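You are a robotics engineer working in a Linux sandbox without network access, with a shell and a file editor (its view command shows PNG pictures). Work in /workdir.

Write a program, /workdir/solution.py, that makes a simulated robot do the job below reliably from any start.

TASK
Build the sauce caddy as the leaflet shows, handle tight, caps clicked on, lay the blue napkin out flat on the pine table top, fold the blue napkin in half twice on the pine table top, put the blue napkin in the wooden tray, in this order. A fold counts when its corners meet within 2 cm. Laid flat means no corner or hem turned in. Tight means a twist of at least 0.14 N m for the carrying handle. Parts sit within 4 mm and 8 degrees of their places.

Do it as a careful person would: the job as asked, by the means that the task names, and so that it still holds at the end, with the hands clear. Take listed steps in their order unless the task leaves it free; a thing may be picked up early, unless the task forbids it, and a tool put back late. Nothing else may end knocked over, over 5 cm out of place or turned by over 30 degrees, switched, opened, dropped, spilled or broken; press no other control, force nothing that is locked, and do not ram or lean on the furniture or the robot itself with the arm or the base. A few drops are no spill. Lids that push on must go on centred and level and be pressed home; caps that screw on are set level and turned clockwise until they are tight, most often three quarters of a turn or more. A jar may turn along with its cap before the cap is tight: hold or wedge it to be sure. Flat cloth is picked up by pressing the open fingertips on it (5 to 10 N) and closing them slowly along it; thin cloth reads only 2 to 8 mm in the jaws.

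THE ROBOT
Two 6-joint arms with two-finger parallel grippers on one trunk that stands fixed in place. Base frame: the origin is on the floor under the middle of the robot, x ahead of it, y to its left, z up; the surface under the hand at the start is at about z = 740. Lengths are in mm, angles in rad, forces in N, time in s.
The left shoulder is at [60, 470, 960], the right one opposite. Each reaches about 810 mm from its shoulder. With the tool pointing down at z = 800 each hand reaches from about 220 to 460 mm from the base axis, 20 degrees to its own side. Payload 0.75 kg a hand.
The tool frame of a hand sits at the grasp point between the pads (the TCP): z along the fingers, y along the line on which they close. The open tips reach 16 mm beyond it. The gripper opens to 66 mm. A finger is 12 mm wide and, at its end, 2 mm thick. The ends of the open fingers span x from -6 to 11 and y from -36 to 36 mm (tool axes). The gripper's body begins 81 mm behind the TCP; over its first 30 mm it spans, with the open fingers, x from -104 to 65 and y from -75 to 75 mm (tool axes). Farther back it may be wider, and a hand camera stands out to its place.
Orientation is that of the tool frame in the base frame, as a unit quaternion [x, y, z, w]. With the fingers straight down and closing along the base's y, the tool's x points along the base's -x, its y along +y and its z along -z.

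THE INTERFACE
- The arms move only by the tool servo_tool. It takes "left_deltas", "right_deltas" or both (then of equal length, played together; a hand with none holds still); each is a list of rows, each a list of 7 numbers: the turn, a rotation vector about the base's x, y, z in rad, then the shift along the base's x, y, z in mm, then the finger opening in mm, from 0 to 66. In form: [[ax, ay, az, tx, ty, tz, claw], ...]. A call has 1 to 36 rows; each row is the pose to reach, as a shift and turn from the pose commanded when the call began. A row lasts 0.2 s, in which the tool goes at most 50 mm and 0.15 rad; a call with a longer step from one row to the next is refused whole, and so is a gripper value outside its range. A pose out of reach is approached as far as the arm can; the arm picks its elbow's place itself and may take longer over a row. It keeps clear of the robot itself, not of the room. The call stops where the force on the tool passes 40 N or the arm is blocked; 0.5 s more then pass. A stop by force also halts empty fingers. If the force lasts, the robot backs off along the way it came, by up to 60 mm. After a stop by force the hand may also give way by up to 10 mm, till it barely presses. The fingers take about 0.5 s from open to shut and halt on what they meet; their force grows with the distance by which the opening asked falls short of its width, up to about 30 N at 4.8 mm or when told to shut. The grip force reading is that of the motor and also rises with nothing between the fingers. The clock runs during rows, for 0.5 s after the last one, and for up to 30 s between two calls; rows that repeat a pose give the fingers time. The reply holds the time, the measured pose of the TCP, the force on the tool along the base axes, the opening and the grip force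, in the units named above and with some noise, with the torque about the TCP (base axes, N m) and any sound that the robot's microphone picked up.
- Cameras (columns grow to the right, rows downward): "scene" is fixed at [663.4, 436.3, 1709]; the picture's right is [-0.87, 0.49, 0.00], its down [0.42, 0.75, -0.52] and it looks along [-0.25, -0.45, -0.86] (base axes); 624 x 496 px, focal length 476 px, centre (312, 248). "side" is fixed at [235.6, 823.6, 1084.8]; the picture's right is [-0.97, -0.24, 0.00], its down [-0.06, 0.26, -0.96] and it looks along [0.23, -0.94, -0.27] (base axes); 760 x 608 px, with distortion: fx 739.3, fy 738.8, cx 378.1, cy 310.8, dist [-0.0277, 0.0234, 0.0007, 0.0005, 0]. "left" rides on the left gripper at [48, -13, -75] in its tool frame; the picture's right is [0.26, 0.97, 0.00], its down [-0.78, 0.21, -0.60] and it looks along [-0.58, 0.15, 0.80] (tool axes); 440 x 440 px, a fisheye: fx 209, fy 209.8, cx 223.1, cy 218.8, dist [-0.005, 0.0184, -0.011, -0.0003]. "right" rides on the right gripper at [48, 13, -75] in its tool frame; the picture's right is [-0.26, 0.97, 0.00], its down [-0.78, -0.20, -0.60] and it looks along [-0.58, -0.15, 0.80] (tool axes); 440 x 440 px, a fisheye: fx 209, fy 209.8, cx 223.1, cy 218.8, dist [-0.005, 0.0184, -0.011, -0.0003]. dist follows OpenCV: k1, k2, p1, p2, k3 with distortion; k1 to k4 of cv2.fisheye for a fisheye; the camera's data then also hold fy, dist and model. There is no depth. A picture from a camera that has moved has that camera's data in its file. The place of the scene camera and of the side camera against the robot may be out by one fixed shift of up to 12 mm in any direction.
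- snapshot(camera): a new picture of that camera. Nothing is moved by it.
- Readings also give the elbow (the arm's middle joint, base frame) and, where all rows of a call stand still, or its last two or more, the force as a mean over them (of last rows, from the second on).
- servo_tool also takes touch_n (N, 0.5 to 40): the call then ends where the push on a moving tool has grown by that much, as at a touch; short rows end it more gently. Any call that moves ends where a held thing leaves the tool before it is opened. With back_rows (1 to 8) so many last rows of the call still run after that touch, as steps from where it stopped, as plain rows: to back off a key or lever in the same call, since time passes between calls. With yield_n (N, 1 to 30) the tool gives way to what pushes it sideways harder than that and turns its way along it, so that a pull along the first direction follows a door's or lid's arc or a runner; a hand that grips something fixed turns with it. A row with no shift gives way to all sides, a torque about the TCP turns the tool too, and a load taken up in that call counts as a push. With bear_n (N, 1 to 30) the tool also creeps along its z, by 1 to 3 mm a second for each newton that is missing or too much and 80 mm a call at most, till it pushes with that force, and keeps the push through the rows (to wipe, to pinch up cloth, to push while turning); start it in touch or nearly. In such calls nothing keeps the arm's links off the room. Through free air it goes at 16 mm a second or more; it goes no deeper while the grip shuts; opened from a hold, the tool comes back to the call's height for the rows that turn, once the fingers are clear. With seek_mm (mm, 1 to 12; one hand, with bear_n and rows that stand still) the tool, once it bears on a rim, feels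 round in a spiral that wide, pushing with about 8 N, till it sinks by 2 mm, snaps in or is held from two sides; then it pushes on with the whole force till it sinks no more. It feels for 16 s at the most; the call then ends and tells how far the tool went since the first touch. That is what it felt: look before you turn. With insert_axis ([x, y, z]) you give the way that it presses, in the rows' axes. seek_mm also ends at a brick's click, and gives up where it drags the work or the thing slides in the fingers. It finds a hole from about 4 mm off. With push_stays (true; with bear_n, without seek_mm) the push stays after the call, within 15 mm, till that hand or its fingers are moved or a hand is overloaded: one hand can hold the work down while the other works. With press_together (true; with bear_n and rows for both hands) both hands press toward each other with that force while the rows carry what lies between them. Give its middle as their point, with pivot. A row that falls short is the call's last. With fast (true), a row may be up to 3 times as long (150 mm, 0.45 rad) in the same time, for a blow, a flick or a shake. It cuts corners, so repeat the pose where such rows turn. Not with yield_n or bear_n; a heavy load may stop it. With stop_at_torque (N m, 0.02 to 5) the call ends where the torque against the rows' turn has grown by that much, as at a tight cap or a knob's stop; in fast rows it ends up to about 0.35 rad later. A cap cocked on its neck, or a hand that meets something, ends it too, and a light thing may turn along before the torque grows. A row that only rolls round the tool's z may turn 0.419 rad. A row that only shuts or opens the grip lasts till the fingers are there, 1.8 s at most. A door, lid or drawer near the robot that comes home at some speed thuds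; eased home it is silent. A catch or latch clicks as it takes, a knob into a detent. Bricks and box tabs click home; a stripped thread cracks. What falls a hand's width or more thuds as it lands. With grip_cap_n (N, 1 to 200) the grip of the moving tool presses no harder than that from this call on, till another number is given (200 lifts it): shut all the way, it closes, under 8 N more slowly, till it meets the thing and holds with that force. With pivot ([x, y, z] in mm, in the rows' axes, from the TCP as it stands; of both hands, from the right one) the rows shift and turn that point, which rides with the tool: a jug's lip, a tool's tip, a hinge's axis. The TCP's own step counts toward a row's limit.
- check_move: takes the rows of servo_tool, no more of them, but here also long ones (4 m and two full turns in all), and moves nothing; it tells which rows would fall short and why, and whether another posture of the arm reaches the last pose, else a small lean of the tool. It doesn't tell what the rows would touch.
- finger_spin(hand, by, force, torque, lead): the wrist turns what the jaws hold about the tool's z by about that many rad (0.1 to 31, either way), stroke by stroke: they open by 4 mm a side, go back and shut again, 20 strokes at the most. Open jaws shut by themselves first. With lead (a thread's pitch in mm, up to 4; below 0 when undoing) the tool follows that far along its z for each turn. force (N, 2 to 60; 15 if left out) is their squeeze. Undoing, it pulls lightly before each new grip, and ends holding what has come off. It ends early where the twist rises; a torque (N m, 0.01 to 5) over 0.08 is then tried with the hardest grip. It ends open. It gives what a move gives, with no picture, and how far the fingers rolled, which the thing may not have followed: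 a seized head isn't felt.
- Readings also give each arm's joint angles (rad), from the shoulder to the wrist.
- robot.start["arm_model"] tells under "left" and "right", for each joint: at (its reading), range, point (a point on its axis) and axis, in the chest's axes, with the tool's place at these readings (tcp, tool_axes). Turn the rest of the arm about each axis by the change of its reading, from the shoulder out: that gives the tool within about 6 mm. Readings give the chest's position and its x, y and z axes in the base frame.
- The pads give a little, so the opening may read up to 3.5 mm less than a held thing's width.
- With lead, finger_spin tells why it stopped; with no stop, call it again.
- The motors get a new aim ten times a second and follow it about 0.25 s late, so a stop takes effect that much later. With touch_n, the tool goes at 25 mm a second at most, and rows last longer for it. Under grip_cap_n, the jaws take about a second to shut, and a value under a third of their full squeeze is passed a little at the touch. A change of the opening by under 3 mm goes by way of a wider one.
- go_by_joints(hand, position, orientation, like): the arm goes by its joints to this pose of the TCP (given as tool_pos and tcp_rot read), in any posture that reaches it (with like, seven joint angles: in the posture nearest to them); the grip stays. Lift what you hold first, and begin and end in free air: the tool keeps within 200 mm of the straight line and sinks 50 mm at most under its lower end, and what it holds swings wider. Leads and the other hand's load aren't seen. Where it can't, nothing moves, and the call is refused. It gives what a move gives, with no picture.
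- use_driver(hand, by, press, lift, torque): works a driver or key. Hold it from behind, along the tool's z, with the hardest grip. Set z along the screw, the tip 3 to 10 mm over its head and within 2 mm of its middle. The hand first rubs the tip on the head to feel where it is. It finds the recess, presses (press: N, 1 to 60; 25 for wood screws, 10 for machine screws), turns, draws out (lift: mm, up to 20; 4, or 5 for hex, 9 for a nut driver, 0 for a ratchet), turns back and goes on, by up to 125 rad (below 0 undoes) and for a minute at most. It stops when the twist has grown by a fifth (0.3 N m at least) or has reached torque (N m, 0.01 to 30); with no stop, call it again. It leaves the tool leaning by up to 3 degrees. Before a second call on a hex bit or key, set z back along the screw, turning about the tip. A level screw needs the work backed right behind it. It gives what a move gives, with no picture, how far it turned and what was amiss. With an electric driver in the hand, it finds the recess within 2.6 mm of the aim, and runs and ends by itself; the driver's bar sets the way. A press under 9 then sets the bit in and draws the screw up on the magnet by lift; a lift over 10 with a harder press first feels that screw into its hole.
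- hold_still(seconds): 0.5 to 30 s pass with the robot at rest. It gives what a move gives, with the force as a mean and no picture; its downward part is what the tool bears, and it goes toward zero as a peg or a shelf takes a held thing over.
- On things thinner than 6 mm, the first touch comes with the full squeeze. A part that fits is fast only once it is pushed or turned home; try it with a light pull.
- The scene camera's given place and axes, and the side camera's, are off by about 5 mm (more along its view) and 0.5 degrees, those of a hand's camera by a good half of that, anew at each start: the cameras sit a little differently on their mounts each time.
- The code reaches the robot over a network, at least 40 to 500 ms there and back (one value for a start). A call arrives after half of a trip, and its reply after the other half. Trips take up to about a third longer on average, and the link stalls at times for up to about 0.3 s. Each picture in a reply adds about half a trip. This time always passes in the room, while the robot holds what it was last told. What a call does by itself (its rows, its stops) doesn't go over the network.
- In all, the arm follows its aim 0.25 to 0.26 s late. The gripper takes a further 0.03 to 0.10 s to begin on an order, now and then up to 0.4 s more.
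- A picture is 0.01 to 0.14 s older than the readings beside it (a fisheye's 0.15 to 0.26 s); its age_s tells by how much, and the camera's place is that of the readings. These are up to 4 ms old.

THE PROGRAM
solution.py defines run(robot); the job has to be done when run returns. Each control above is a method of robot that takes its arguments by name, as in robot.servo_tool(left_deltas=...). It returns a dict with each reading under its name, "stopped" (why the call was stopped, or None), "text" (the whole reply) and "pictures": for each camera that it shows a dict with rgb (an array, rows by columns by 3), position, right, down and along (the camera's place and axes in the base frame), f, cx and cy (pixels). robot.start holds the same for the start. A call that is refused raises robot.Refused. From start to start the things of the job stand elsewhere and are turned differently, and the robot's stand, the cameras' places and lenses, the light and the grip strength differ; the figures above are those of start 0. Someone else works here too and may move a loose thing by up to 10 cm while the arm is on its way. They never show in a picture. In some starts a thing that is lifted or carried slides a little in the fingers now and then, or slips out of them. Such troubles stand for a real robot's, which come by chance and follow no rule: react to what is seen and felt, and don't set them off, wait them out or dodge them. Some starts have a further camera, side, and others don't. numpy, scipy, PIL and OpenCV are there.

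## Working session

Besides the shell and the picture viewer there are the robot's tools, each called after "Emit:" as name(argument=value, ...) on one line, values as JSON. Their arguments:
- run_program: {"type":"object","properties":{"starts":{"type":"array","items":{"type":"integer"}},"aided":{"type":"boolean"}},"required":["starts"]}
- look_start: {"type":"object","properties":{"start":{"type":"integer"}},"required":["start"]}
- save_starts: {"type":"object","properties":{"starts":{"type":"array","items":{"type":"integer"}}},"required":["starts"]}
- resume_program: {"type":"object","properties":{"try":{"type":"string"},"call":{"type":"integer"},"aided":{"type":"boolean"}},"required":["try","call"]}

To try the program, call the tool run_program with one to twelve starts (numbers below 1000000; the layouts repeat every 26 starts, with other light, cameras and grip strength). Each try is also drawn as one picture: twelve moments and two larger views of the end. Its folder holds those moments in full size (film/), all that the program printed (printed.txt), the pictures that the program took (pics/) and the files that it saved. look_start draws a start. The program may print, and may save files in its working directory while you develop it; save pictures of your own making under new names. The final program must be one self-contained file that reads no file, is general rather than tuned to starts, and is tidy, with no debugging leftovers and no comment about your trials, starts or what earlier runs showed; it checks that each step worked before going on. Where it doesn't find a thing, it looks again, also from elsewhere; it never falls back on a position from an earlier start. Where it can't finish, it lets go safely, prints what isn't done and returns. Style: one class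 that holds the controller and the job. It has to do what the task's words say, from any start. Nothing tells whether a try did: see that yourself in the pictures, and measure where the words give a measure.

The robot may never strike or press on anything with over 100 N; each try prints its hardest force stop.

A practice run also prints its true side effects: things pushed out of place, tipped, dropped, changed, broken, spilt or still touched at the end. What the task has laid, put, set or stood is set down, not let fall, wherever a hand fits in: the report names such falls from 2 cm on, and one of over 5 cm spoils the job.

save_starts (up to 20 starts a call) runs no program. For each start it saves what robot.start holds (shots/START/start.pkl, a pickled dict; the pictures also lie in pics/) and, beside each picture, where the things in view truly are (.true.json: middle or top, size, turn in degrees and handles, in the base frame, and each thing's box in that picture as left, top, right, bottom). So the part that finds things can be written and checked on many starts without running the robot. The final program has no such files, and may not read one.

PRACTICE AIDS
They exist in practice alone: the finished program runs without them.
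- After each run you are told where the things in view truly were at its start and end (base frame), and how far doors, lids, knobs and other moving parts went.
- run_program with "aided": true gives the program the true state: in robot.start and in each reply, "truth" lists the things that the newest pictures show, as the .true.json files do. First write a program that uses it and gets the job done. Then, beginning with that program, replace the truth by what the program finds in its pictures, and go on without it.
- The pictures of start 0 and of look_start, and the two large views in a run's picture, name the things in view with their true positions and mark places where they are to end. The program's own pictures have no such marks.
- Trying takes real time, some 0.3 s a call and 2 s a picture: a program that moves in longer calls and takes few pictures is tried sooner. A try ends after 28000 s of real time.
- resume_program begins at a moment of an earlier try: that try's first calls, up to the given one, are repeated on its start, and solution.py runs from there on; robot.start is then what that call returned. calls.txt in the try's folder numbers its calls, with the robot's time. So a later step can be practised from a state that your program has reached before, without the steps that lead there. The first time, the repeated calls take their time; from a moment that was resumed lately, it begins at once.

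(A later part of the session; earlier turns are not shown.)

```bash
cd /workdir; ls -d runs/*start20 runs/*start46 runs/*start72; for d in runs/*start20 runs/*start46; do echo $d; grep -E "NAP view|measure tray|shift_tray" $d/log.txt | head -8 | cut -c1-200; done; cat dev/ov.py | head -50; ls runs/097_start72 runs/097_start72/film
```

```text
runs/009_start20
runs/010_start20
runs/016_start20
runs/018_start20
runs/050_start20
runs/094_start46
runs/097_start72
runs/009_start20
runs/010_start20
runs/016_start20
runs/018_start20
runs/050_start20
284 t590 NAP view [[385, 62, 741], [402, -56, 750], [362, 97, 783], [408, 145, 741]] 0.15 827.0 gaps 65.4 66.0
302 t639 NAP view [[455, 192, 741], [393, 147, 756], [336, 191, 741], [403, 246, 740]] 0.16 811.0 gaps 65.4 66.0
306 t642 NAP view [[455, 192, 741], [393, 147, 756], [336, 191, 741], [403, 246, 740]] 0.16 811.0 gaps 65.4 66.0
326 t699 NAP view [[449, 281, 764], [379, 335, 740], [416, 342, 741], [501, 302, 748]] 0.2 796.0 gaps 66.1 66.0
330 t702 NAP view [[449, 281, 764], [379, 335, 740], [416, 342, 741], [501, 302, 748]] 0.2 796.0 gaps 66.1 66.0
350 t752 NAP view [[430, 234, 744], [397, 294, 766], [377, 343, 746], [353, 287, 741]] 0.16 801.0 gaps 66.1 66.0
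369 t807 NAP view [[350, 312, 765], [332, 396, 782], [376, 348, 741], [376, 353, 742]] 0.16 800.0 gaps 65.7 66.0
373 t810 NAP view [[350, 312, 765], [332, 396, 782], [376, 348, 741], [376, 353, 742]] 0.16 800.0 gaps 65.7 66.0
runs/094_start46
299 t623   measure tray [ 423.3 -127.5  740. ] d [ 0.6 -1.4 -0. ] axis [ 0. -0.] share 0.75 [T [420.0, -124.0] z[740.0, 762.0] tilt 0 yaw -78.0]
299 t623 NAP view [[385, 62, 741], [402, -56, 750], [362, 97, 783], [408, 145, 741]] open 15 827.0 [('20', 59)]
320 t678   measure tray [ 428.  -126.8  740. ] d [4.6 0.8 0. ] axis [ 0. -0.] share 0.17 [T [415.0, -22.0] z[740.0, 762.0] tilt 0 yaw -83.0]
320 t678   measure tray [418.8 -25.9 740. ] d [-6.6  3.7 -0. ] axis [ 0. -0.] share 0.73 [T [415.0, -22.0] z[740.0, 762.0] tilt 0 yaw -83.0]
320 t678 NAP view [[359, 242, 741], [437, 57, 752], [445, 281, 741], [406, 424, 743]] open 47 775.0 []
340 t730   measure tray [417.3 -22.2 740. ] d [-1.4  3.6 -0. ] axis [ 0. -0.] share 0.75 [T [415.0, -19.0] z[740.0, 762.0] tilt 0 yaw -83.0]
340 t730 NAP view [[380, 278, 742], [431, 54, 746], [387, 287, 742], [400, 412, 752]] open 36 777.0 [('20', 11)]
360 t794   measure tray [416.   -5.1 740. ] d [-1.3 17.1 -0. ] axis [ 0. -0.] share 0.76 [T [413.0, -2.0] z[740.0, 762.0] tilt 0 yaw -84.0]
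import sys,glob,re,numpy as np
for d in sorted(glob.glob(f'/workdir/runs/{int(sys.argv[1]):03d}_start*'),key=lambda d:int(d.split('start')[1])):
    o=d[23:]+': ';step=''
    for l in open(d+'/log.txt'):
        t=re.match(r'(\d+) t(\d+)',l)
        if m:=re.search(r'VAR (\w)',l):o+=m[1]
        if 'BUILT' in l:o+=f' built@{t[2]}'
        if m:=re.search(r'STEP (\w+)',l):step=m[1];o+=f'\n     {step[5:]}@{t[2]}#{t[1]}'
        if m:=re.search(r'NAP (\w+) (\[\[.*?\]\]) open (\d+)',l):
            C=np.array(eval(m[2]),float)[:,:2];D=np.sort(np.linalg.norm(C[:,None]-C,axis=2),1)
            o+=' '+(m[3]+'%' if not step else 'e%d'%(D[:,1].max() if D.max()>240 else D.max()))
        if m:=re.search(r'UNTIDY (\S+) (\S+)',l):o+=f' [{m[1]} {m[2]}]'*(not o.endswith(']'))
        if m:=re.search(r'LYING (\S+)',l):o+=' ly%.2f'%float(m[1])
        if 'LOST' in l:o+=' LOST'
        if '> mend' in l:o+=' mend'
        if '> take_by_tip' in l:o+=' \n   shake'*bool(step)+' T';step=''
        if '> spread' in l:o+=' S';step=''
        if '> smooth_hem' in l:o+=' h'
        if 'STOP' in l and 'leaves' in l or 'left the' in l:o+=' SLIP'
        if 'END' in l:o+=' end@'+t[2]+' real '+l.split()[-3]
    print(o)
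runs/097_start72:
calls.txt
film
film.png
log.txt
pics
printed.txt
rec.pkl
solution.py
states.pkl
top_0320.png
top_0349.png
top_0353.png
top_0376.png
top_0399.png
top_0419.png
top_0442.png
top_0467.png
top_0487.png
top_0507.png
top_0531.png
top_0555.png
top_0569.png
top_0581.png
top_0594.png
top_0632.png
top_0644.png
top_0657.png
top_0691.png
top_0711.png
top_0736.png
top_0763.png

runs/097_start72/film:
00_0s.png
01_66s.png
02_161s.png
03_290s.png
04_460s.png
05_779s.png
06_894s.png
07_1073s.png
08_1252s.png
09_1378s.png
10_1617s.png
11_1739s.png
```

```bash
cd /workdir; cat src/50_motion.py | sed -n 1,155p; cat dev/build.py; cat dev/full.py | head -60
```

```text
class Job:
    """Controls the robot and does the job. A step that can't be done raises RuntimeError."""

    def __init__(self, robot):
        self.robot = robot
        self.reading = dict(robot.start)
        self.snaps = self.steps_done = 0
        self.things = {}
        self.heap = np.zeros((0, 3))
        self.bench = self.napkin = None
        self.crease, self.rumples, self.last_hold = np.inf, 0., np.zeros(3)
        self.cameras = {}
        self.arms = {}
        for name, picture in robot.start['pictures'].items():
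            camera = self.cameras[name] = Record(pine=None, mount=self.camera_pose(picture))
            if name in HANDS:
                camera.mount = compose(invert(self.read_pose(name)), camera.mount)
                camera.error = unknown([.006] * 3 + [3, 3, 6])
                self.arms[name] = Record(
                    error=unknown([.025, .02, .02, .06, .04, .05, 5, 5, 5]), gap=OPEN, load=None,
                    play=np.radians([.08, .5, .4, .15, .25, .1]), slack=np.zeros(6))
            else:
                camera.error = unknown([.009] * 3 + [8, 8, 12])

    # ------------------------------------------------------------ moving

    def call(self, control, **arguments):
        reply = getattr(self.robot, control)(**arguments)
        self.reading.update(reply)
        self.snaps += any(line.startswith('heard') and 'snap' in line for line in reply['text'].split('\n'))
        self.follow_up()
        return reply

    def read_pose(self, hand):
        return (np.array(self.reading[hand + '_tool_pos'], float),
                Rotation.from_quat(self.reading[hand + '_tcp_rot']).as_matrix())

    def gap(self, hand):
        return self.reading[hand + '_finger_gap']

    def joints(self, hand):
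        return inverse(hand, *self.read_pose(hand), self.reading[hand + '_joint angles'][4])

    def joints_for(self, hand, pose, roll=0.):
        error = self.arms[hand].error.value
        return inverse(hand, pose[0] - error[6:], pose[1], roll) - error[:6]

    def tool(self, hand, joints=None):
        """Where the tool truly is, now or at these joint readings."""
        error = self.arms[hand].error.value
        pos, rot = forward(hand, (self.joints(hand) if joints is None else joints) + error[:6])
        return pos + error[6:], rot

    def send(self, steps, **options):
        """Plays (shift, turn) steps, counted from the present command, in calls of legal size."""
        still = (np.zeros(3), np.eye(3))
        rows = {hand: [still] for hand in steps}
        for row in zip(*steps.values()):
            count = 1 + int(max(max(norm(pos - done[-1][0]) / 49.5,
                                    norm(turn_vector(rot @ done[-1][1].T)) / .148)
                                for (pos, rot), done in zip(row, rows.values())))
            for step, done in zip(row, rows.values()):
                done += between(done[-1], step, count)
        for first in range(0, max(map(len, rows.values())) - 1, 36):
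            reply = self.call('servo_tool', **options, **{
                hand + '_deltas': [np.r_[turn_vector(rot @ done[first][1].T), pos - done[first][0],
                                         self.arms[hand].gap].tolist()
                                   for pos, rot in done[first + 1:first + 37]]
                for hand, done in rows.items()})
            if reply['stopped'] or 'out of reach' in reply['text']:
                return {**reply, 'stopped': reply['stopped'] or 'out of reach'}
        return reply

    def stay(self, hands, rows, **options):
        return self.send({hand: [(np.zeros(3), np.eye(3))] * rows for hand in hands}, **options)

    def grip(self, hand, gap, **options):
        self.arms[hand].gap = gap
        return self.stay([hand], 4, **options)

    def slide_fingers(self, hands, gap, drifts=None, **options):
        """Opens or shuts the fingers slowly; for each mm that they shut, a hand turns and shifts by its drift."""
        for _ in range(4):
            count = int(max(abs(gap - self.gap(hand)) for hand in hands) / 4) + 2
            rows = {}
            for hand in hands:
                gaps = np.clip([*np.linspace(self.gap(hand), gap, count), gap, gap], 0, OPEN)
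                moves = np.outer(gaps[0] - gaps[1:], drifts[hand] if drifts else np.zeros(6))
                rows[hand + '_deltas'] = np.c_[moves, gaps[:-1]].tolist()
                self.arms[hand].gap = gap
            reply = self.call('servo_tool', **rows, **options)
            if not reply['stopped'] and all(abs(self.gap(hand) - gap) < 10 for hand in hands):
                break

    def follow(self, tracks, speed=1., rest=0, **options):
        """Moves along tracks of joint angles, leading each joint by the lag that weight and friction cause."""
        poses = [[forward(hand, q) for q in track] for hand, track in tracks.items()]
        lengths = np.max([[max(norm(b[0] - a[0]) / 36, norm(turn_vector(b[1] @ a[1].T)) / .11)
                           for a, b in zip(way, way[1:])] for way in poses], 0)
        marks = np.r_[0, np.cumsum(lengths + 1e-6)]
        time = np.linspace(0, 1, int(marks[-1] / speed) + 3)[1:]
        eased = marks[-1] * (time - .1 * np.sin(2 * np.pi * time) - .025 * np.sin(4 * np.pi * time))
        steps, before = {}, {}
        for hand, track in tracks.items():
            arm = self.arms[hand]
            before[hand], last, steps[hand] = arm.slack, track[0], []
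            start = forward(hand, last - sag(last) + arm.slack * arm.play)
            for q in np.transpose([np.interp(eased, marks, joint) for joint in np.transpose(track)]):
                arm.slack = np.clip(arm.slack + (q - last) / .0015, -1, 1)
                pos, rot = forward(hand, q - sag(q) + arm.slack * arm.play)
                steps[hand].append((pos - start[0], rot @ start[1].T))
                last = q
            steps[hand] += steps[hand][-1:] * rest
        reply = self.send(steps, **options)
        if not (reply['stopped'] or options) and marks[-1] < 5:
            for hand, track in tracks.items():
                arm = self.arms[hand]
                reversal = (arm.slack - before[hand]) * (abs(track[-1] - track[0]) > .02)
                short = np.clip(track[-1] - self.joints(hand), -.012, .012)
                arm.play = np.clip(arm.play + .07 * reversal * short, 0, .022)
        return reply

    def line(self, hand, poses, start=None, calm=False):
        """The track that leads straight from pose to pose; if calm, a straight wrist doesn't spin round."""
        track = [self.joints(hand) if start is None else start]
        for a, b in zip([self.tool(hand, track[0]), *poses], poses):
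            for pose in between(a, b, 12):
                q = self.joints_for(hand, pose, 0. if calm else track[-1][3])
                track.append(q + np.array([0, 0, 0, -1, 0, 1]) * q[3] * calm * ramp(abs(q[4]), .16, .07))
        return track

    def swing(self, hand, pose):
        """The track on which all joints turn evenly to a pose."""
        return list(np.linspace(self.joints(hand), self.joints_for(hand, pose), 25))

    def move(self, hand, *poses, **options):
        return self.follow({hand: self.line(hand, poses)}, **options)

    def settle(self, hand, pose, tolerance=1.5, tries=4):
        """Moves to a pose, and on until the soft arm has really got there."""
        for _ in range(tries):
            pos, rot = self.tool(hand)
            if (norm((pose[0] - pos) * (1, 1, .4)) < tolerance
                    and norm(turn_vector(pose[1] @ rot.T)) < .015 * tolerance):
                return True
            if self.move(hand, pose, speed=.5, rest=1)['stopped']:
                break
        return False

    def empty_hands(self):
        return [hand for hand in HANDS if self.arms[hand].gap > 0]

    def rest_pose(self, hand):
        return np.array([290., 600. * SIDE[hand], 1060.]), pointing(.3 * SIDE[hand])

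"""build.py final | build.py dev 'python statements using job'"""
import sys,glob
src=''.join(open(f).read() for f in sorted(glob.glob('/workdir/src/*.py')))
open('/workdir/dev/sol.py','w').write(src)
if len(sys.argv)>1:
    if sys.argv[1]=='dev':
        body=sys.argv[2] if len(sys.argv)>2 else 'job.run()'
        if body.endswith('.py'): body=open(body).read()
        src+='\n\nBODY='+repr(body)+'\n'+open('/workdir/dev/wrap.py').read().replace("exec(open('/workdir/dev/hooks.py').read())",open('/workdir/dev/hooks.py').read().replace("open('/workdir/dev/traced.txt').read()",repr(open('/workdir/dev/traced.txt').read()))).replace("open('/workdir/dev/cx.py').read()+",'')
    open('/workdir/solution.py','w').write(src)
compile(src,'x','exec')
job.run.__func__.__globals__['TIME_LIMIT']=1700
job.run()
```

```bash
cd /workdir/dev; for r in 88 89 90 91 92 93 94 95 96 97; do python3 ov.py $r | grep -B1 -A1 "into_tray" | grep -v "^--" | grep -E "along|into_tray|shake" | sed "s/^/$r /" | cut -c1-170; done
```

```text
94      along@886#445 e14 ly0.00 e23 [5.1 0.03]
94      into_tray@986#504 e29 [23.3 0.03] end@1046 real 1245
94      along@1071#474 e2 ly0.00 e28 [10.0 0.05]
94      into_tray@1190#535 e32 [15.5 0.17] end@1262 real 1453
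94      along@831#405 e13 ly0.40 e77 [5.5 0.42] mend e23 [4.0 0.03]
94      into_tray@1022#500 e21 e21 [24.5 0.06] e175 
94    shake T 29% T 28% S 45% S 93% end@1401 real 1807
94      along@1026#433 e68 ly0.00 e135 [4.6 0.1]
94      into_tray@1149#492 e138 [23.0 0.1] end@1223 real 1350
96      along@434#211 e6 ly0.00 e8 [10.4 0.05]
96      into_tray@543#271 e7 [10.1 0.41] e7 
96    shake T 29% T 28% S 56% S 94% end@838 real 1333
97      along@1444#669 e2 ly0.10 e10 [6.1 0.12]
97      into_tray@1567#730 e10 [5.1 0] end@1632 real 2265
97      along@961#460 e12 ly0.00 e12 [10.9 0.15]
97      into_tray@1073#521 e18 [13.3 0] end@1132 real 1429
97      along@1117#541 e14 ly0.00 e15 [9.5 0.23] mend e16 [13.4 0.03]
97      into_tray@1291#633 e19 [12.1 0] end@1348 real 1883
97      along@966#467 e5 ly0.00 e12 [6.5 0.13]
97      into_tray@1078#525 e14 [12.9 0] end@1141 real 1742
97      along@894#408 e7 ly0.94 ly0.00 e19 [7.2 0.08]
97      into_tray@1045#486 e26 [23.6 0] end@1104 real 1440
97      along@854#434 e8 ly0.00 e8 [8.1 0.16] mend e7 [7.3 0.04]
97      into_tray@1018#523 e5 [6.3 0] end@1072 real 1385
97      along@1122#500 e7 ly0.10 e15 [5.7 0.08]
97      into_tray@1246#558 e18 [10.7 0] end@1307 real 1689
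```

```bash
cd /workdir/dev; cat body; echo ------; cat x2.py | head -40; echo -----; cat wrap.py; echo ----; cat hooks.py; cat ../src/30_room.py
```

```text
P.update(dict(A=dict(bite1=31,skew=0.),B=dict(bite1=32,skew=.39))[key])
prep(job);limit(800);job.steps_done=1
job.put_napkin_away();job.say('DONE',job.steps_done)
------
rng=np.random.default_rng(int(abs(job.reading['left_tool_pos'][0]*10+job.reading['right_tool_pos'][1]*1000)))
key=KEYS.get(int(round(job.reading['left_tool_pos'][0]*10)),'A')
def clear(job,t,to):
    for _ in range(3):
        c=job.grasp_costs('right',t,(t.pos,t.rot),22)
        if job.pick('right',t,TILTS[c.argmin()]):
            s=job.free_spots(t);job.set_down('right',s[norm(s-to).argmin()]);break
        if t.pos is None:job.locate(t)
def prep(job):
    job.survey();job.say('VAR',key)
    c=job.things['caddy'];d=rot_z(.245)@LEFT;R=pointing(.245-np.pi/2);p=at_height(c.pos-d*92,TABLE+36)
    job.park('right');job.arms['left'].gap=OPEN;job.travel('left',(p+UP*70,R));job.move('left',(p,R),speed=.4,rest=1);job.move('left',(p+d*105,R),speed=.3,rest=1)
    job.move('left',(p+d*90,R),(p+d*90+UP*120,R));c.pos=np.array([366.,273,TABLE]);job.park('left')
    job.attempt(clear,job,job.things['handle'],(430,-620,TABLE))
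    job.attempt(clear,job,min((t for t in job.things.values() if t.kind=='cap'),key=lambda t:abs(t.pos[1])),(560,-620,TABLE))
    job.heap=np.zeros((0,3));job.free_hands();job.say('BUILT')
    job.choose_bench=lambda:np.array([420.,-20,TABLE]);job.bench=job.choose_bench()
def cycle(job,tray):
    c=job.lay_flat()
    for step in (job.fold_across,job.fold_along):
        for _ in range(3):
            job.say('STEP',step.__name__);r=step(c);job.give_up_hold();c=quadrangle(job.view_napkin())
            if r:break
    if tray:
        job.say('STEP tray');job.draw_into_tray(c);job.give_up_hold();job.view_in_tray()
def limit(T):
    view=job.view_napkin
    def v():
        o=view()
        if job.reading['t']>T:raise KeyError('time')
        return o
    job.view_napkin=v
-----
import pickle, traceback, time as _time
cv2.setNumThreads(1)
class Recorder:
    def __init__(s,rb):
        s.rb=rb;s.start=rb.start;s.Refused=rb.Refused;s.f=open('rec.pkl','wb');s.n=0;s.put('start',{},rb.start)
    def put(s,name,k,r):
        r=dict(r);r['pictures']={c:{**p,'rgb':cv2.imencode('.png',p['rgb'])[1]} for c,p in r.get('pictures',{}).items()}
        pickle.dump((name,k,r),s.f);s.f.flush()
    def __getattr__(s,name):
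        def f(**k):
            r=getattr(s.rb,name)(**k);s.n+=1;s.put(name,k,r);return r
        return f
exec(open('/workdir/dev/hooks.py').read())
def run(robot):
    m=__import__('re').match(r'#resume (\S+) (\d+)',BODY)
    job=DevJob.restore(Recorder(robot),m[1],int(m[2])) if m else DevJob(Recorder(robot));t0=_time.time()
    try: exec(open('/workdir/dev/cx.py').read()+BODY,{**globals(),'job':job})
    except Exception:
        job.say(traceback.format_exc());print(traceback.format_exc().splitlines()[-1])
    job.keep();job.say('END real',round(_time.time()-t0),'cpu',round(_time.process_time()))
----
np.set_printoptions(precision=2,suppress=True,linewidth=200)
TNAME={'caddy':'sauce caddy','salt':'salt shaker','handle':'carrying handle','tray':'wooden tray','table':'pine table top','leaflet':'leaflet',**{f'{c} bottle':f'{c} squeeze bottle' for c in SAUCES},**{f'{c} cap':f'{c} nozzle cap' for c in SAUCES}}
class DevJob(Job):
    logfile='log.txt'
    def __init__(s,robot):
        s.T={t['name']:t for t in robot.start.get('truth',[])};s.views=[]
        super().__init__(robot)
    def say(s,*a):
        with open(s.logfile,'a') as f: print('%d t%.0f'%(s.robot.n,s.reading['t']),*a,file=f)
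    def dump(s):
        return {k:v for k,v in vars(s).items() if k not in('robot','reading','views','things','arms','logfile') and not callable(v)}|dict(
          things={n:{k:(v.name if k=='base' and v else v) for k,v in vars(t).items() if k not in('pose','unknowns')} for n,t in s.things.items()},
          arms={h:{k:(v.name if k=='load' and v else v) for k,v in vars(a).items()} for h,a in s.arms.items()})
    @classmethod
    def restore(c,robot,run,n):
        f=open(f'/workdir/runs/{run}/states.pkl','rb')
        while True:
            m,d=pickle.load(f)
            if m==n:break
        s=c.__new__(c);s.robot=robot;robot.n=n;s.reading=dict(robot.start);vars(s).update(d)
        s.things={k:Record(**{'fall':0.,**t}) for k,t in d['things'].items()};s.arms={h:Record(**a) for h,a in d['arms'].items()}
        for t in s.things.values():t.base=s.things.get(t.base)
        for a in s.arms.values():a.load=s.things.get(a.load)
        return s
    def keep(s):
        if s.logfile=='log.txt':
            with open('states.pkl','ab') as f:pickle.dump((s.robot.n,s.dump()),f)
    def call(s,control,**k):
        s.keep()
        r=super().call(control,**k)
        s.T.update({t['name']:t for t in r.get('truth',[])})
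        x=[l.replace('; the commanded pose is now the measured one','')[:150] for l in r['text'].split('\n') if l and not l.startswith(('left_','right_','chest','t:','stops so far','left joints','right joints'))]
        if control!='snapshot' and (x or r['stopped']): s.say('  <',control,{a:b for a,b in k.items() if 'deltas' not in a and a!='insert_axis'},'STOP' if r['stopped'] else '',x)
        return r
    def truth(s,name): return s.T.get(TNAME.get(name,name))
    def tr(s,name):
        t=s.truth(name)
        return t and '[T %s z%s tilt %s yaw %s]'%(t['centre'][:2],t['foot_top_z'],t.get('tilt'),t['yaw'])
    def measure(s,views,thing,*a,**k):
        p=thing.pos;r=super().measure(views,thing,*a,**k)
        if len(views)<6 and k.get('reaches')!=(12,7,4,2) and not(len(a)>2 and a[2][0]==5):s.say('  measure',thing.name,thing.pos.round(1),'d',(thing.pos-p).round(1),'axis',np.degrees(thing.rot[:2,2]).round(1),'share %.2f'%r,s.tr(thing.name) or '')
        return r
    def settle(s,hand,pose,*a,**k):
        n=s.robot.n;r=super().settle(hand,pose,*a,**k);p,R=s.tool(hand)
        s.say('  settle',s.robot.n-n,(p-pose[0]).round(1),np.degrees(turn_vector(R@pose[1].T)).round(1));return r
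    def press(s,hand,*a,**k):
        p=s.tool(hand)[0];r=super().press(hand,*a,**k);L=s.arms[hand].load
        s.say('  press',a,k,'moved',(s.tool(hand)[0]-p).round(1),'F',s.reading[hand+'_ft_force'],'gap',s.gap(hand),'load-seat',(L.pos-s.seat(L)[0]).round(1) if L is not None and L.base is not None else '');return r
def _short(x):
    if isinstance(x,Record):return getattr(x,'name','rec')
    if isinstance(x,np.ndarray):return str(x.round(1).tolist()) if x.size<13 and x.shape!=(3,3) else 'arr'
    if isinstance(x,(list,tuple)):return '('+','.join(map(_short,x[:6]))+')'
    if isinstance(x,dict):return '{'+','.join(f'{k}:{_short(v)}' for k,v in x.items())+'}'
    if isinstance(x,float):return '%.2f'%x
    return getattr(x,'__name__',str(x))
def _trace(name):
    import functools
    def f(s,*a,**k):
        s.say('>',name,_short(a));r=getattr(Job,name)(s,*a,**k)
        if r is not None:s.say('=',name,_short(r),'gaps',s.gap('left'),s.gap('right'))
        return r
    if hasattr(Job,name):setattr(DevJob,name,functools.wraps(getattr(Job,name))(f))
for _n in open('/workdir/dev/traced.txt').read().split():_trace(_n)
def pairs(t):
    C=np.array(t['own_corners']);return [(f'{a}{b}',int(round(norm(C[a]-C[b])))) for a in range(4) for b in range(a) if norm(C[a]-C[b])<70]
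def _draw(s,tag,vs,o,marks=()):
    t=s.truth('blue napkin');c=np.array([420.,0,TABLE+2]) if o is None else (o.min(0)+o.max(0))/2
    s.say('NAP',tag,*([np.array(t['own_corners']).astype(int).tolist(),'open',round(100*t.get('lies_open',0)),t.get('top_z'),pairs(t)] if t else []))
    P=grid(c,220,220,1).reshape(441,441,3).transpose(1,0,2)[::-1,::-1]
    acc=0;W=0
    for v in vs:
        px=project(v,P);w=(sample(v.free,px)*(sample(np.maximum(v.maps['cloth'],v.maps['bare']),px)+.01)*v.focal[0]/norm(P-v.pos)*abs(unit(P-v.pos)[...,2]))**8+1e-25
        acc=acc+w[...,None]*sample(v.smooth,px)/s.cameras[v.name].pine*(200,160,105);W=W+w[...,None]
    im=np.ascontiguousarray((255*np.clip(acc/W,0,1)**.8).astype(np.uint8)[...,::-1])
    uv=lambda p:(220-(np.asarray(p,float)-c)[...,1::-1])
    if o is not None:
        dots(im,uv(o[::4]),1,(0,255,255),4)
        K=corners_of(o);s.say('   area %.0f'%area(o)**.5,[(*k.pos[:2].astype(int).tolist(),int(np.degrees(k.angle)),int(k.blunt)) for k in K])
        for k in K:dots(im,uv(k.pos),1,(0,160,0),20)
    if t:
        for i,p in enumerate(t['own_corners']):dots(im,uv(p),1,(0,0,255),14);cv2.putText(im,str(i),tuple((uv(p)+4).astype(int).tolist()),0,.45,(0,0,255))
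    for m in marks:dots(im,uv(m),1,(255,255,255),24)
    cv2.putText(im,f'{s.robot.n} {tag} {c[:2].astype(int)}',(3,14),0,.5,(0,0,0))
    if s.logfile=='log.txt':cv2.imwrite('top_%04d.png'%s.robot.n,im)
    return im
DevJob.draw=_draw
def dots(im,uv,sc,col,r=7):
    for u in np.reshape(uv,(-1,2)):
        if np.abs(u).max()<2000:cv2.circle(im,tuple((((u+.5)*sc-.5)*8).astype(int).tolist()),r,col,-1,cv2.LINE_AA,3)
def _hang(s,tag):
    s.look('side' if 'side' in s.cameras else 'scene');t=s.truth('blue napkin')
    s.say('HANG',tag,*([np.array(t['own_corners']).astype(int).tolist(),pairs(t)] if t else []),'tips',s.fingertips('left').round(),s.fingertips('right').round(),'span %.1f'%norm(s.fingertips('left')-s.fingertips('right')),'Fy',s.reading['left_ft_force'][1],s.reading['right_ft_force'][1],'g',s.gap('left'),s.gap('right'))
DevJob.hang=_hang
def _hang2(s,tag):
    _hang(s,tag)
    if tag=='off':s.look('left');s.say('CLOSE',['left'])
DevJob.hang=_hang2
# ---------------------------------------------------------------- room to move

def hand_spheres(hand, gap):
    """Spheres (x, y, z, radius) that cover the gripper, in the tool frame."""
    spheres = [(-12, 0, -112, 34), (-75, 0, -116, 28), (-97, 0, -116, 28), (0, 0, -150, 42),
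               (0, 0, -200, 45), (53, -13 * SIDE[hand], -84, 17), (20, 0, -92, 16)]
    spheres += [(x, y * half, -90, 19) for x, half in ((0, 62), (-22, 40)) for y in np.linspace(-1, 1, 7)]
    for z, y, radius, xs in ((12, 1, 4, (0, 7)), (0, 4.5, 5, (-3, 3, 8)), (-14, 8.5, 7, (-6, 8)),
                             (-29, 14, 11, (-9, 12)), (-48, 17, 13, (-13, 16)), (-66, 17, 13, (-14, 14))):
        spheres += [(x, side * (gap / 2 + y), z, radius) for x in xs for side in (-1, 1)]
    return np.array(spheres, float)


def thing_spheres(thing):
    if thing.kind == 'caddy':
        return np.c_[grid(UP * 22, 50, 50, 25), np.full(25, 22)]
    return np.array([(0, 0, z, radius) for radius, low, high in CYLINDERS[thing.kind]
                     for z in np.linspace(low + radius, max(low + radius, high - radius / 2), 4)])


def block_distance(excess):
    return norm(np.maximum(excess, 0)) + np.minimum(excess.max(-1), 0)


def distance_to(thing, points):
    local = (points - thing.pos) @ thing.rot
    x, y, z = np.moveaxis(local, -1, 0)
    if thing.kind == 'table':
        return BOX['table'][0] - x
    if thing.kind == 'leaflet':
        face = (z * LEAFLET_LEAN - x * LEAFLET_HEIGHT) / np.hypot(LEAFLET_LEAN, LEAFLET_HEIGHT)
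        depth = np.max([face, x - LEAFLET_DEPTH, z - LEAFLET_HEIGHT], 0)
        return block_distance(np.stack([depth, abs(y) - LEAFLET_HALF], -1)) - 8
    if thing.kind == 'tray':
        half, _, top = BOX['tray']
        return block_distance(np.stack([abs(np.maximum(abs(x), abs(y)) - half + 3) - 3, z - top], -1))
    if thing.kind == 'caddy':
        return block_distance(abs(local) - BOX['caddy'])
    return np.min([block_distance(np.stack([np.hypot(x, y) - radius, np.maximum(low - z, z - high)], -1))
                   for radius, low, high in CYLINDERS[thing.kind]], 0)


def room_among(things, points):
    """How far places on the table are from its edges and from the things."""
    return np.min([(BOX['table'] - abs(points - thing.pos))[..., :2].min(-1) - 10 if thing.kind == 'table'
                   else distance_to(thing, points + UP * 10) for thing in things if thing.pos is not None], 0)


def hull_points(thing):
    if thing.kind in BOX:
        local = np.vstack([grid(UP * z, 1, 1, .5) for z in (0, 1)]) * BOX[thing.kind]
    else:
        local = np.vstack([ring(radius, z, 12) for radius, z in PROFILE[thing.kind]])
    return local @ thing.rot.T + thing.pos


def raised(pose, height):
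    return pose[0] + UP * height, pose[1]


def heading_of(rot):
    return bearing(rot[:, 1]) - np.pi / 2


def leant(hand, point, rot, lean):
    """The rotation of a tool at a point, leant back toward its shoulder."""
    return turn(unit(np.cross(point - SHOULDER[hand], UP)) * lean) @ rot


def pinch_pose(point, rot):
    """The tool's pose with its fingertips on the table."""
    return at_height(point, TABLE + 5 * abs(rot[2, 0])) - rot @ FINGERTIP, rot


def grasp_of(thing):
    return (FALLEN_GRASP if thing.fall else GRASP)[thing.kind]


def grasp_on(thing, pose, heading, tilt):
    """The tool's pose for gripping a round thing that has this pose."""
    height, between_pads, _ = grasp_of(thing)
    rot = pointing(heading, tilt)
    return compose(pose, (UP * height - rot @ between_pads, rot))
```

```bash
cd /workdir/dev; for r in 94 95 96; do python3 ov.py $r | grep -E "along|across" | sed "s/^ */$r /" | cut -c1-150; done | sort -k2.1,2.3 -s
```

```text
94 across@814#402 e14 [9.1 0.04]
94 across@950#453 e20 [9.2 0.02]
94 across@1341#641 e98 end@1409 real 1602
94 across@848#413 e58 [9.3 0.51] mend e10 [8.9 0.05]
94 across@817#389 e53 [7.7 0.45] mend e3 [5.6 0.03]
94 across@1248#613 e17 [8.2 0.33] mend e19 [8.8 0.1]
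94 across@943#466 e4 [7.0 0.06]
94 across@956#414 e1 [7.3 0.03]
94 across@761#362 e12 [7.0 0.02]
94 across@1146#552 e12 [7.3 0.03]
94 across@851#376 e59 [21.5 0.28] mend e29 [11.0 0.02]
94 across@942#392 e69 [6.8 0.17]
94 across@1056#495 e18 [10.0 0.56] mend e17 [9.3 0.53] e195 e195 
95 across@529#268 e28 [20.5 0.16] mend e26 [18.7 0.36]
95 across@371#180 e52 [10.1 0.51] mend e5 [8.5 0.03]
95 across@387#175 e78 [10.5 0.56] mend e13 [10.7 0.04]
95 across@412#180 e8 [5.5 0.03]
95 across@374#176 e10 [6.0 0.04]
95 across@397#193 e15 [9.0 0.03]
95 across@499#233 e81 [10.9 0.39] mend e48 [18.6 0.42]
95 across@432#192 e70 [11.3 0.58] mend e11 [13.9 0.09]
95 across@461#186 e58 [113.5 0.09]
95 across@352#166 e14 [9.2 0.05]
95 across@396#180 e22 [8.2 0.08]
96 across@512#234 e24 [13.8 0.07] mend e25 [12.6 0.05]
96 across@618#278 e7 [5.8 0.03]
96 across@398#172 e64 [30.9 0.29] mend e38 [34.8 0.32] mend e46 [11.5 0.03]
96 across@371#166 e7 [6.7 0.07]
96 across@738#326 e6 end@815 real 1277
96 across@481#235 e5 [6.7 0.04]
96 across@549#261 e17 [13.0 0.06]
96 across@387#172 e7 [9.3 0.03]
96 across@444#184 e8 [8.0 0.04]
96 across@347#167 e6 [8.2 0.03]
96 across@388#178 e13 [7.6 0.03]
94 along@886#445 e14 ly0.00 e23 [5.1 0.03]
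94 along@1023#495 e20 ly0.00 LOST e199 [115.3 0.56] e199 
94 along@958#479 e11 ly0.12 e90 [5.1 0.34] mend e79 [7.2 0.24] e128 e127 e158 
94 along@932#458 e3 ly0.19 LOST e211 [107.2 0.4] e211 
94 along@1360#680 e21 end@1388 real 1727
94 along@1009#509 e4 ly0.19 e151 [11.9 0.48] mend e125 [14.6 0.84] e123 
94 along@1071#474 e2 ly0.00 e28 [10.0 0.05]
94 along@831#405 e13 ly0.40 e77 [5.5 0.42] mend e23 [4.0 0.03]
94 along@1229#602 e12 ly0.00 e40 [15.1 0.35] mend e41 end@1406 real 1750
94 along@993#452 e30 ly0.00 LOST e194 [81.7 0.3] e194 
94 along@1026#433 e68 ly0.00 e135 [4.6 0.1]
95 along@655#341 e27 ly0.00 e29 [12.6 0.08] end@769 real 1153
95 along@492#247 e6 ly0.00 LOST e161 end@590 real 912
95 along@514#245 e14 ly0.00 LOST e155 end@611 real 934
95 along@503#225 e8 ly0.00 LOST e131 end@607 real 992
95 along@452#221 e9 ly0.00 LOST e121 end@546 real 900
95 along@469#239 e15 ly0.00 LOST e94 end@560 real 902
95 along@627#308 e46 ly0.00 LOST e143 end@719 real 1190
95 along@567#264 e11 ly0.00 e22 [18.0 0.47] mend e21 [20.2 0.39] end@776 real 1162
95 along@537#226 e63 ly0.00 e151 [10.4 0.19] end@689 real 978
95 along@426#210 e14 ly0.00 LOST e153 end@525 real 843
95 along@449#217 e21 ly0.00 LOST e81 end@544 real 880
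96 along@638#300 e24 ly0.00 e31 [13.2 0.08] mend e28 end@813 real 1270
96 along@702#322 e7 ly0.00 e10 end@819 real 1216
96 along@585#259 e46 ly0.00 e77 [21.0 0.67] mend e66 [21.5 0.21] mend e66 end@851 real 1215
96 along@456#208 e7 ly0.00 e129 [133.7 0.43] e129 
96 along@558#278 e5 ly0.00 e15 [12.6 0.59] mend e15 [11.7 0.14] mend e15 [13.0 0.09] e15 
96 along@630#305 e18 ly0.00 e190 [65.5 0.4] e190 
96 along@476#214 e7 ly0.00 e13 [11.2 0.23] mend e12 [14.4 0.09] mend e13 [15.9 0.07] e13 
96 along@542#228 e8 ly0.00 e23 [23.0 0.35] mend e26 [23.4 0.25] mend e26 end@821 real 1143
96 along@434#211 e6 ly0.00 e8 [10.4 0.05]
96 along@471#219 e12 ly0.00 e183 [6.9 0.28] mend e179 [7.9 0.22] mend e176 [7.3 0.24] e176 
```

```bash
cd /workdir; cat src/70_planning.py; cat src/99_run.py
```

```text
    # ------------------------------------------------------------ planning

    def arm_spheres(self, hand, track, gap=None):
        """Spheres that cover the arm and its load, for each set of joint angles."""
        arm = self.arms[hand]
        body = hand_spheres(hand, self.gap(hand) if gap is None else gap)
        for thing in self.carried(hand) if gap is None else ():
            pos, rot = compose(invert(self.tool(hand)), (thing.pos, thing.rot))
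            spheres = thing_spheres(thing)
            body = np.vstack([body, np.c_[spheres[:, :3] @ rot.T + pos, spheres[:, 3]]])
        centres = []
        for q in track:
            elbow, wrist, rot = arm_frames(hand, q + arm.error.value[:6])
            centres.append(np.vstack([(body[:, :3] + UP * HAND_LENGTH) @ rot.T + wrist,
                                      np.linspace(elbow, wrist, 6)]))
        return np.array(centres) + arm.error.value[6:], np.r_[body[:, 3], [48] * 6]

    def clearance(self, hand, track, gap=None, ignore=()):
        """How far the arm keeps from everything; given a gap, as if empty and the other parked."""
        centres, radii = self.arm_spheres(hand, track, gap)
        room = centres[..., 2] - TABLE + np.where(radii < 8, 30, 0)
        room = np.minimum(room, norm((centres - SHOULDER[hand])[..., :2]) - 90
                          + 3 * np.maximum(centres[..., 2] - SHOULDER[hand][2], 0))
        room = np.minimum(room, block_distance(centres[..., ::2] - STAND))
        skipped = [thing.name for thing in (*ignore, *self.carried(hand))]
        for thing in self.things.values():
            if thing.pos is not None and thing.name not in skipped:
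                room = np.minimum(room, distance_to(thing, centres))
        if len(self.heap):
            room = np.minimum(room, KDTree(self.heap).query(centres, distance_upper_bound=120)[0] - 4)
        if gap is None:
            others, sizes = self.arm_spheres(OTHER[hand], [self.joints(OTHER[hand])])
            for centre, size in zip(others[0][sizes > 10], sizes[sizes > 10]):
                room = np.minimum(room, norm(centres - centre) - size - 10)
        return (room - radii).min(1)

    def apart(self, tracks):
        """How far the arms keep from each other on tracks that they follow together."""
        if len(tracks) < 2:
            return np.inf
        (a, size_a), (b, size_b) = [self.arm_spheres(hand, track[::-2], OPEN) for hand, track in tracks.items()]
        return (norm(a[:, :, None] - b[:, None]) - size_a[:, None] - size_b).min()

    def swing_to(self, poses, **options):
        """Swings one arm or both to their poses, on a way as wide as keeps them apart."""
        direct = {hand: self.swing(hand, pose) for hand, pose in poses.items()}
        bow = np.outer(np.sin(np.linspace(0, np.pi, 25)).clip(0) ** .7, np.eye(6)[0])
        choices = [{hand: list(track - width * bow) for hand, track in direct.items()} for width in (0, .1, .2, .3)]
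        self.follow(max(choices, key=lambda tracks: min(round(self.apart(tracks), 0), 40)), **options)

    def awkwardness(self, hand, poses, gap, headroom=0., ignore=()):
        """A cost for each pose, which is come at from above; infinite where it can't be taken."""
        joints = np.array([[self.joints_for(hand, raised(pose, height))
                            for height in np.linspace(0, headroom, 3 if headroom else 1)]
                           for pose in poses])
        cost = np.full(len(poses), np.inf)
        fine = within_limits(joints).all(1)
        if fine.any():
            q = joints[fine]
            room = self.clearance(hand, q.reshape(-1, 6), gap, ignore).reshape(len(q), -1).min(1)
            cost[fine] = (np.where(room > 1, 4 * np.exp(-room.clip(0) / 8), np.inf)
                          + 1.5 * ramp(q[:, :, 2].min(1), 1.1, .5) ** 2 + 1.5 * ramp(abs(q[:, 0, 4]), .6, 0) ** 2
                          + ramp(q[:, 0, 1], 1.1, 1.2) + .3 * q[:, 0, 3] ** 2 + .04 * q[:, 0, 5] ** 2)
        return cost

    def overhead(self, hand, pose, z):
        """The pose raised to a height, and drawn in as far as the arm's reach demands."""
        pos = at_height(pose[0], max(z, pose[0][2]))
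        least_bend = JOINT_LOW[2] - .05 + .4 * ramp(pos[2] - pose[0][2], 60, 120)
        for _ in range(20):
            if self.joints_for(hand, (pos, pose[1]))[2] > least_bend:
                break
            pos = pos + 12 * unit((SHOULDER[hand] - pos) * (1, 1, 0))
        return pos, pose[1]

    def travel(self, hand, pose, speed=1.):
        for _ in range(4):
            self.follow({hand: self.way_to(hand, pose)}, speed, rest=2)
            if norm(self.tool(hand)[0] - pose[0]) < 30:
                return
        raise RuntimeError(f'the {hand} arm does not get to where it is sent')

    def way_to(self, hand, pose):
        """A track to a pose in free air that keeps clear of everything."""
        ways = []
        for z in (0, 880, 920, 960, 1000, 1050, 1100, 1160):
            track = self.line(hand, [self.overhead(hand, self.tool(hand), z)])
            top = self.joints_for(hand, self.overhead(hand, pose, z))
            track += list(np.linspace(track[-1], top, 30)) + self.line(hand, [pose], top)
            room = self.clearance(hand, track)
            ways.append((min(room[12:44].min(), 30), -z, track))
            if ways[-1][0] == 30:
                break
        return max(ways)[2]

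    def park(self, hand):
        if norm(self.tool(hand)[0] - self.rest_pose(hand)[0]) > 40:
            self.travel(hand, self.rest_pose(hand))

    def best_grasp(self, hand, thing, pose, tilt, gap, ignore=()):
        """The cost and heading of the best grasp at this tilt, were the thing at this pose."""
        headings = bearing((pose[0] - SHOULDER[hand]) @ pose[1]) * (pose[1][2, 2] > .9) + np.arange(24) * np.pi / 12
        cost = self.awkwardness(hand, [grasp_on(thing, pose, heading, tilt) for heading in headings],
                                gap, HOVER, [thing, *ignore])
        return cost.min(), headings[cost.argmin()]

    def grasp_costs(self, hand, thing, pose, play, tilts=TILTS):
        gap = min(OPEN, grasp_of(thing)[2] + play)
        return np.array([self.best_grasp(hand, thing, pose, tilt, gap, self.mates(thing, pose))[0]
                         + (.5 if tilt >= 0 else 1.5) * abs(tilt) for tilt in tilts])

    def mates(self, thing, pose):
        """The part that the thing is joined to, if the pose is its seat."""
        return [thing.base] if norm(pose[0] - self.seat(thing)[0]) < 1 else []

    def viewpoint(self, target, places):
        """The hand and pose, with the camera at one of the places, from which to see a point best."""
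        options = []
        for hand in self.empty_hands():
            poses, penalties = [], []
            for place, heading, tilt in product(places, np.arange(12) * np.pi / 6, (0, .35, .7)):
                rot = pointing(heading, tilt)
                off_axis = np.arccos(unit(target - place) @ rot[:, 2])
                if off_axis < .3 or (off_axis < .75 and -.3 < unit(target - place) @ rot[:, 0] < .05):
                    poses.append((place - rot @ self.cameras[hand].mount[0], rot))
                    penalties.append(off_axis + norm(target - place) / 300
                                     + norm(place - self.tool(hand)[0]) / 1500)
            if poses:
                cost = self.awkwardness(hand, [raised(pose, -20) for pose in poses], OPEN, 20) + penalties
                options.append((cost.min(), hand, poses[cost.argmin()]))
        cost, hand, pose = min(options, default=(np.inf, None, None))
        return (hand, pose) if np.isfinite(cost) else None

    def look_at(self, target, places):
        """The views of a point from the best of the places: one, or none if no hand gets there."""
        found = self.viewpoint(target, places)
        if not found:
            return []
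        hand, pose = found
        self.park(OTHER[hand])
        self.arms[hand].gap = OPEN
        self.travel(hand, pose)
        return [self.look(hand)]


def run(robot):
    Job(robot).run()
```

```bash
cd /workdir/dev; cat fv.py; python3 fv.py 97 420 4 72:316:350; grep -E "NAP view|measure tray" ../runs/094_start46/log.txt | cut -c1-170 | head -30
```

```text
"""fv.py run size cols start:from:to ... : zoomed side/scene pictures at HANG moments"""
from replay import *
import re
ims=[];sz=int(sys.argv[2]);cols=int(sys.argv[3])
for a in sys.argv[4:]:
    s,lo,hi=(a.split(':')+[0,9999])[:3] if ':' not in a else a.split(':')
    d=f'/workdir/runs/{int(sys.argv[1]):03d}_start{s}';L=records(d);first=pickle.load(open(d+'/states.pkl','rb'))[0]
    for l in open(d+'/log.txt'):
        if (m:=re.search(r'^(\d+) .*HANG (\w+) (\[\[.*?\]\])',l)) and int(lo)<=int(m[1])<=int(hi) and m[2] not in os.environ.get('SKIP','').split():
            p=list(dec(L[int(m[1])-first][2])['pictures'].values())[0];C=np.array(eval(m[3]),float)
            c=(C.min(0)+C.max(0))/2;c[2]=min(max(c[2],760),1000);c[0]=max(c[0],335) if c[1]>-230 else c[0];v=c-p['position'];z=v@p['along']
            u=np.array([p['cx'],p['cy']])+p['f']*np.array([v@p['right'],v@p['down']])/z;k=sz/(float(os.environ.get('MM',330))*p['f']/z)
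            im=cv2.warpAffine(p['rgb'][...,::-1],np.array([[k,0,sz/2-k*u[0]],[0,k,sz*.3-k*u[1]]]),(sz,int(sz*.6)),flags=cv2.INTER_CUBIC)
            cv2.putText(im,f'{s}:{m[1]} {m[2]}',(2,11),0,.4,(0,0,255));ims.append(im)
ims+=[0*ims[0]]*(-len(ims)%cols)
cv2.imwrite('/workdir/v/a.png',np.vstack([np.hstack(ims[i:i+cols]) for i in range(0,len(ims),cols)]))
299 t623   measure tray [ 423.3 -127.5  740. ] d [ 0.6 -1.4 -0. ] axis [ 0. -0.] share 0.75 [T [420.0, -124.0] z[740.0, 762.0] tilt 0 yaw -78.0]
299 t623 NAP view [[385, 62, 741], [402, -56, 750], [362, 97, 783], [408, 145, 741]] open 15 827.0 [('20', 59)]
320 t678   measure tray [ 428.  -126.8  740. ] d [4.6 0.8 0. ] axis [ 0. -0.] share 0.17 [T [415.0, -22.0] z[740.0, 762.0] tilt 0 yaw -83.0]
320 t678   measure tray [418.8 -25.9 740. ] d [-6.6  3.7 -0. ] axis [ 0. -0.] share 0.73 [T [415.0, -22.0] z[740.0, 762.0] tilt 0 yaw -83.0]
320 t678 NAP view [[359, 242, 741], [437, 57, 752], [445, 281, 741], [406, 424, 743]] open 47 775.0 []
340 t730   measure tray [417.3 -22.2 740. ] d [-1.4  3.6 -0. ] axis [ 0. -0.] share 0.75 [T [415.0, -19.0] z[740.0, 762.0] tilt 0 yaw -83.0]
340 t730 NAP view [[380, 278, 742], [431, 54, 746], [387, 287, 742], [400, 412, 752]] open 36 777.0 [('20', 11)]
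360 t794   measure tray [416.   -5.1 740. ] d [-1.3 17.1 -0. ] axis [ 0. -0.] share 0.76 [T [413.0, -2.0] z[740.0, 762.0] tilt 0 yaw -84.0]
360 t794 NAP view [[406, 284, 741], [438, 84, 754], [442, 370, 741], [380, 447, 750]] open 38 769.0 []
380 t844   measure tray [413.7  -5.2 740. ] d [-2.3 -0.1 -0. ] axis [ 0. -0.] share 0.78 [T [413.0, -2.0] z[740.0, 762.0] tilt 0 yaw -84.0]
380 t844 NAP view [[386, 312, 741], [439, 85, 755], [417, 372, 741], [376, 438, 747]] open 42 769.0 [('20', 68)]
400 t894   measure tray [413.9   7.  740. ] d [ 0.3 12.3 -0. ] axis [ 0. -0.] share 0.81 [T [411.0, 11.0] z[740.0, 762.0] tilt 0 yaw -84.0]
400 t894 NAP view [[368, 326, 741], [438, 97, 756], [427, 281, 743], [378, 445, 742]] open 38 770.0 []
420 t944   measure tray [413.9   7.  740. ] d [0. 0. 0.] axis [ 0. -0.] share 0.00 [T [434.0, -199.0] z[740.0, 762.0] tilt 0 yaw -10.0]
420 t944   measure tray [ 445.8 -144.7  740. ] d [ 5.9 -9.7 -0. ] axis [-0. -0.] share 0.28 [T [434.0, -199.0] z[740.0, 762.0] tilt 0 yaw -10.0]
420 t944 NAP view [[395, 95, 741], [385, -111, 747], [431, 115, 748], [388, 221, 748]] open 37 781.0 [('20', 42)]
424 t948   measure tray [413.9   7.  740. ] d [0. 0. 0.] axis [ 0. -0.] share 0.00 [T [434.0, -199.0] z[740.0, 762.0] tilt 0 yaw -10.0]
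424 t948   measure tray [ 444.6 -160.3  740. ] d [  1.7 -25.3  -0. ] axis [-0. -0.] share 0.34 [T [434.0, -199.0] z[740.0, 762.0] tilt 0 yaw -10.0]
424 t948 NAP view [[395, 95, 741], [385, -111, 747], [431, 115, 748], [388, 221, 748]] open 37 781.0 [('20', 42)]
444 t1008   measure tray [413.9   7.  740. ] d [0. 0. 0.] axis [ 0. -0.] share 0.00 [T [438.0, -214.0] z[740.0, 762.0] tilt 0 yaw -7.0]
444 t1008   measure tray [ 447.8 -147.3  740. ] d [  4.9 -12.4  -0. ] axis [-0. -0.] share 0.25 [T [438.0, -214.0] z[740.0, 762.0] tilt 0 yaw -7.0]
444 t1008 NAP view [[367, 98, 741], [385, -123, 753], [452, 93, 747], [394, 226, 741]] open 32 780.0 []
448 t1012   measure tray [413.9   7.  740. ] d [0. 0. 0.] axis [ 0. -0.] share 0.00 [T [438.0, -214.0] z[740.0, 762.0] tilt 0 yaw -7.0]
448 t1012   measure tray [ 447.  -172.9  740. ] d [  4.1 -37.9   0. ] axis [-0. -0.] share 0.33 [T [438.0, -214.0] z[740.0, 762.0] tilt 0 yaw -7.0]
448 t1012 NAP view [[367, 98, 741], [385, -123, 753], [452, 93, 747], [394, 226, 741]] open 32 780.0 []
468 t1061   measure tray [413.9   7.  740. ] d [0. 0. 0.] axis [ 0. -0.] share 0.00 [T [428.0, -222.0] z[740.0, 762.0] tilt 0 yaw -3.0]
468 t1061   measure tray [ 432.9 -148.1  740. ] d [ 11.  -13.2  -0. ] axis [-0. -0.] share 0.28 [T [428.0, -222.0] z[740.0, 762.0] tilt 0 yaw -3.0]
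468 t1061 NAP view [[385, 75, 741], [363, -143, 747], [474, 72, 746], [371, 207, 747]] open 46 776.0 []
472 t1065   measure tray [413.9   7.  740. ] d [0. 0. 0.] axis [ 0. -0.] share 0.00 [T [428.0, -222.0] z[740.0, 762.0] tilt 0 yaw -3.0]
472 t1065   measure tray [ 435.1 -130.2  740. ] d [10.1  4.7  0. ] axis [-0. -0.] share 0.30 [T [428.0, -222.0] z[740.0, 762.0] tilt 0 yaw -3.0]Traceback (most recent call last):
  File "/workdir/dev/fv.py", line 15, in <module>
    ims+=[0*ims[0]]*(-len(ims)%cols)
            ~~~^^^
IndexError: list index out of range
```

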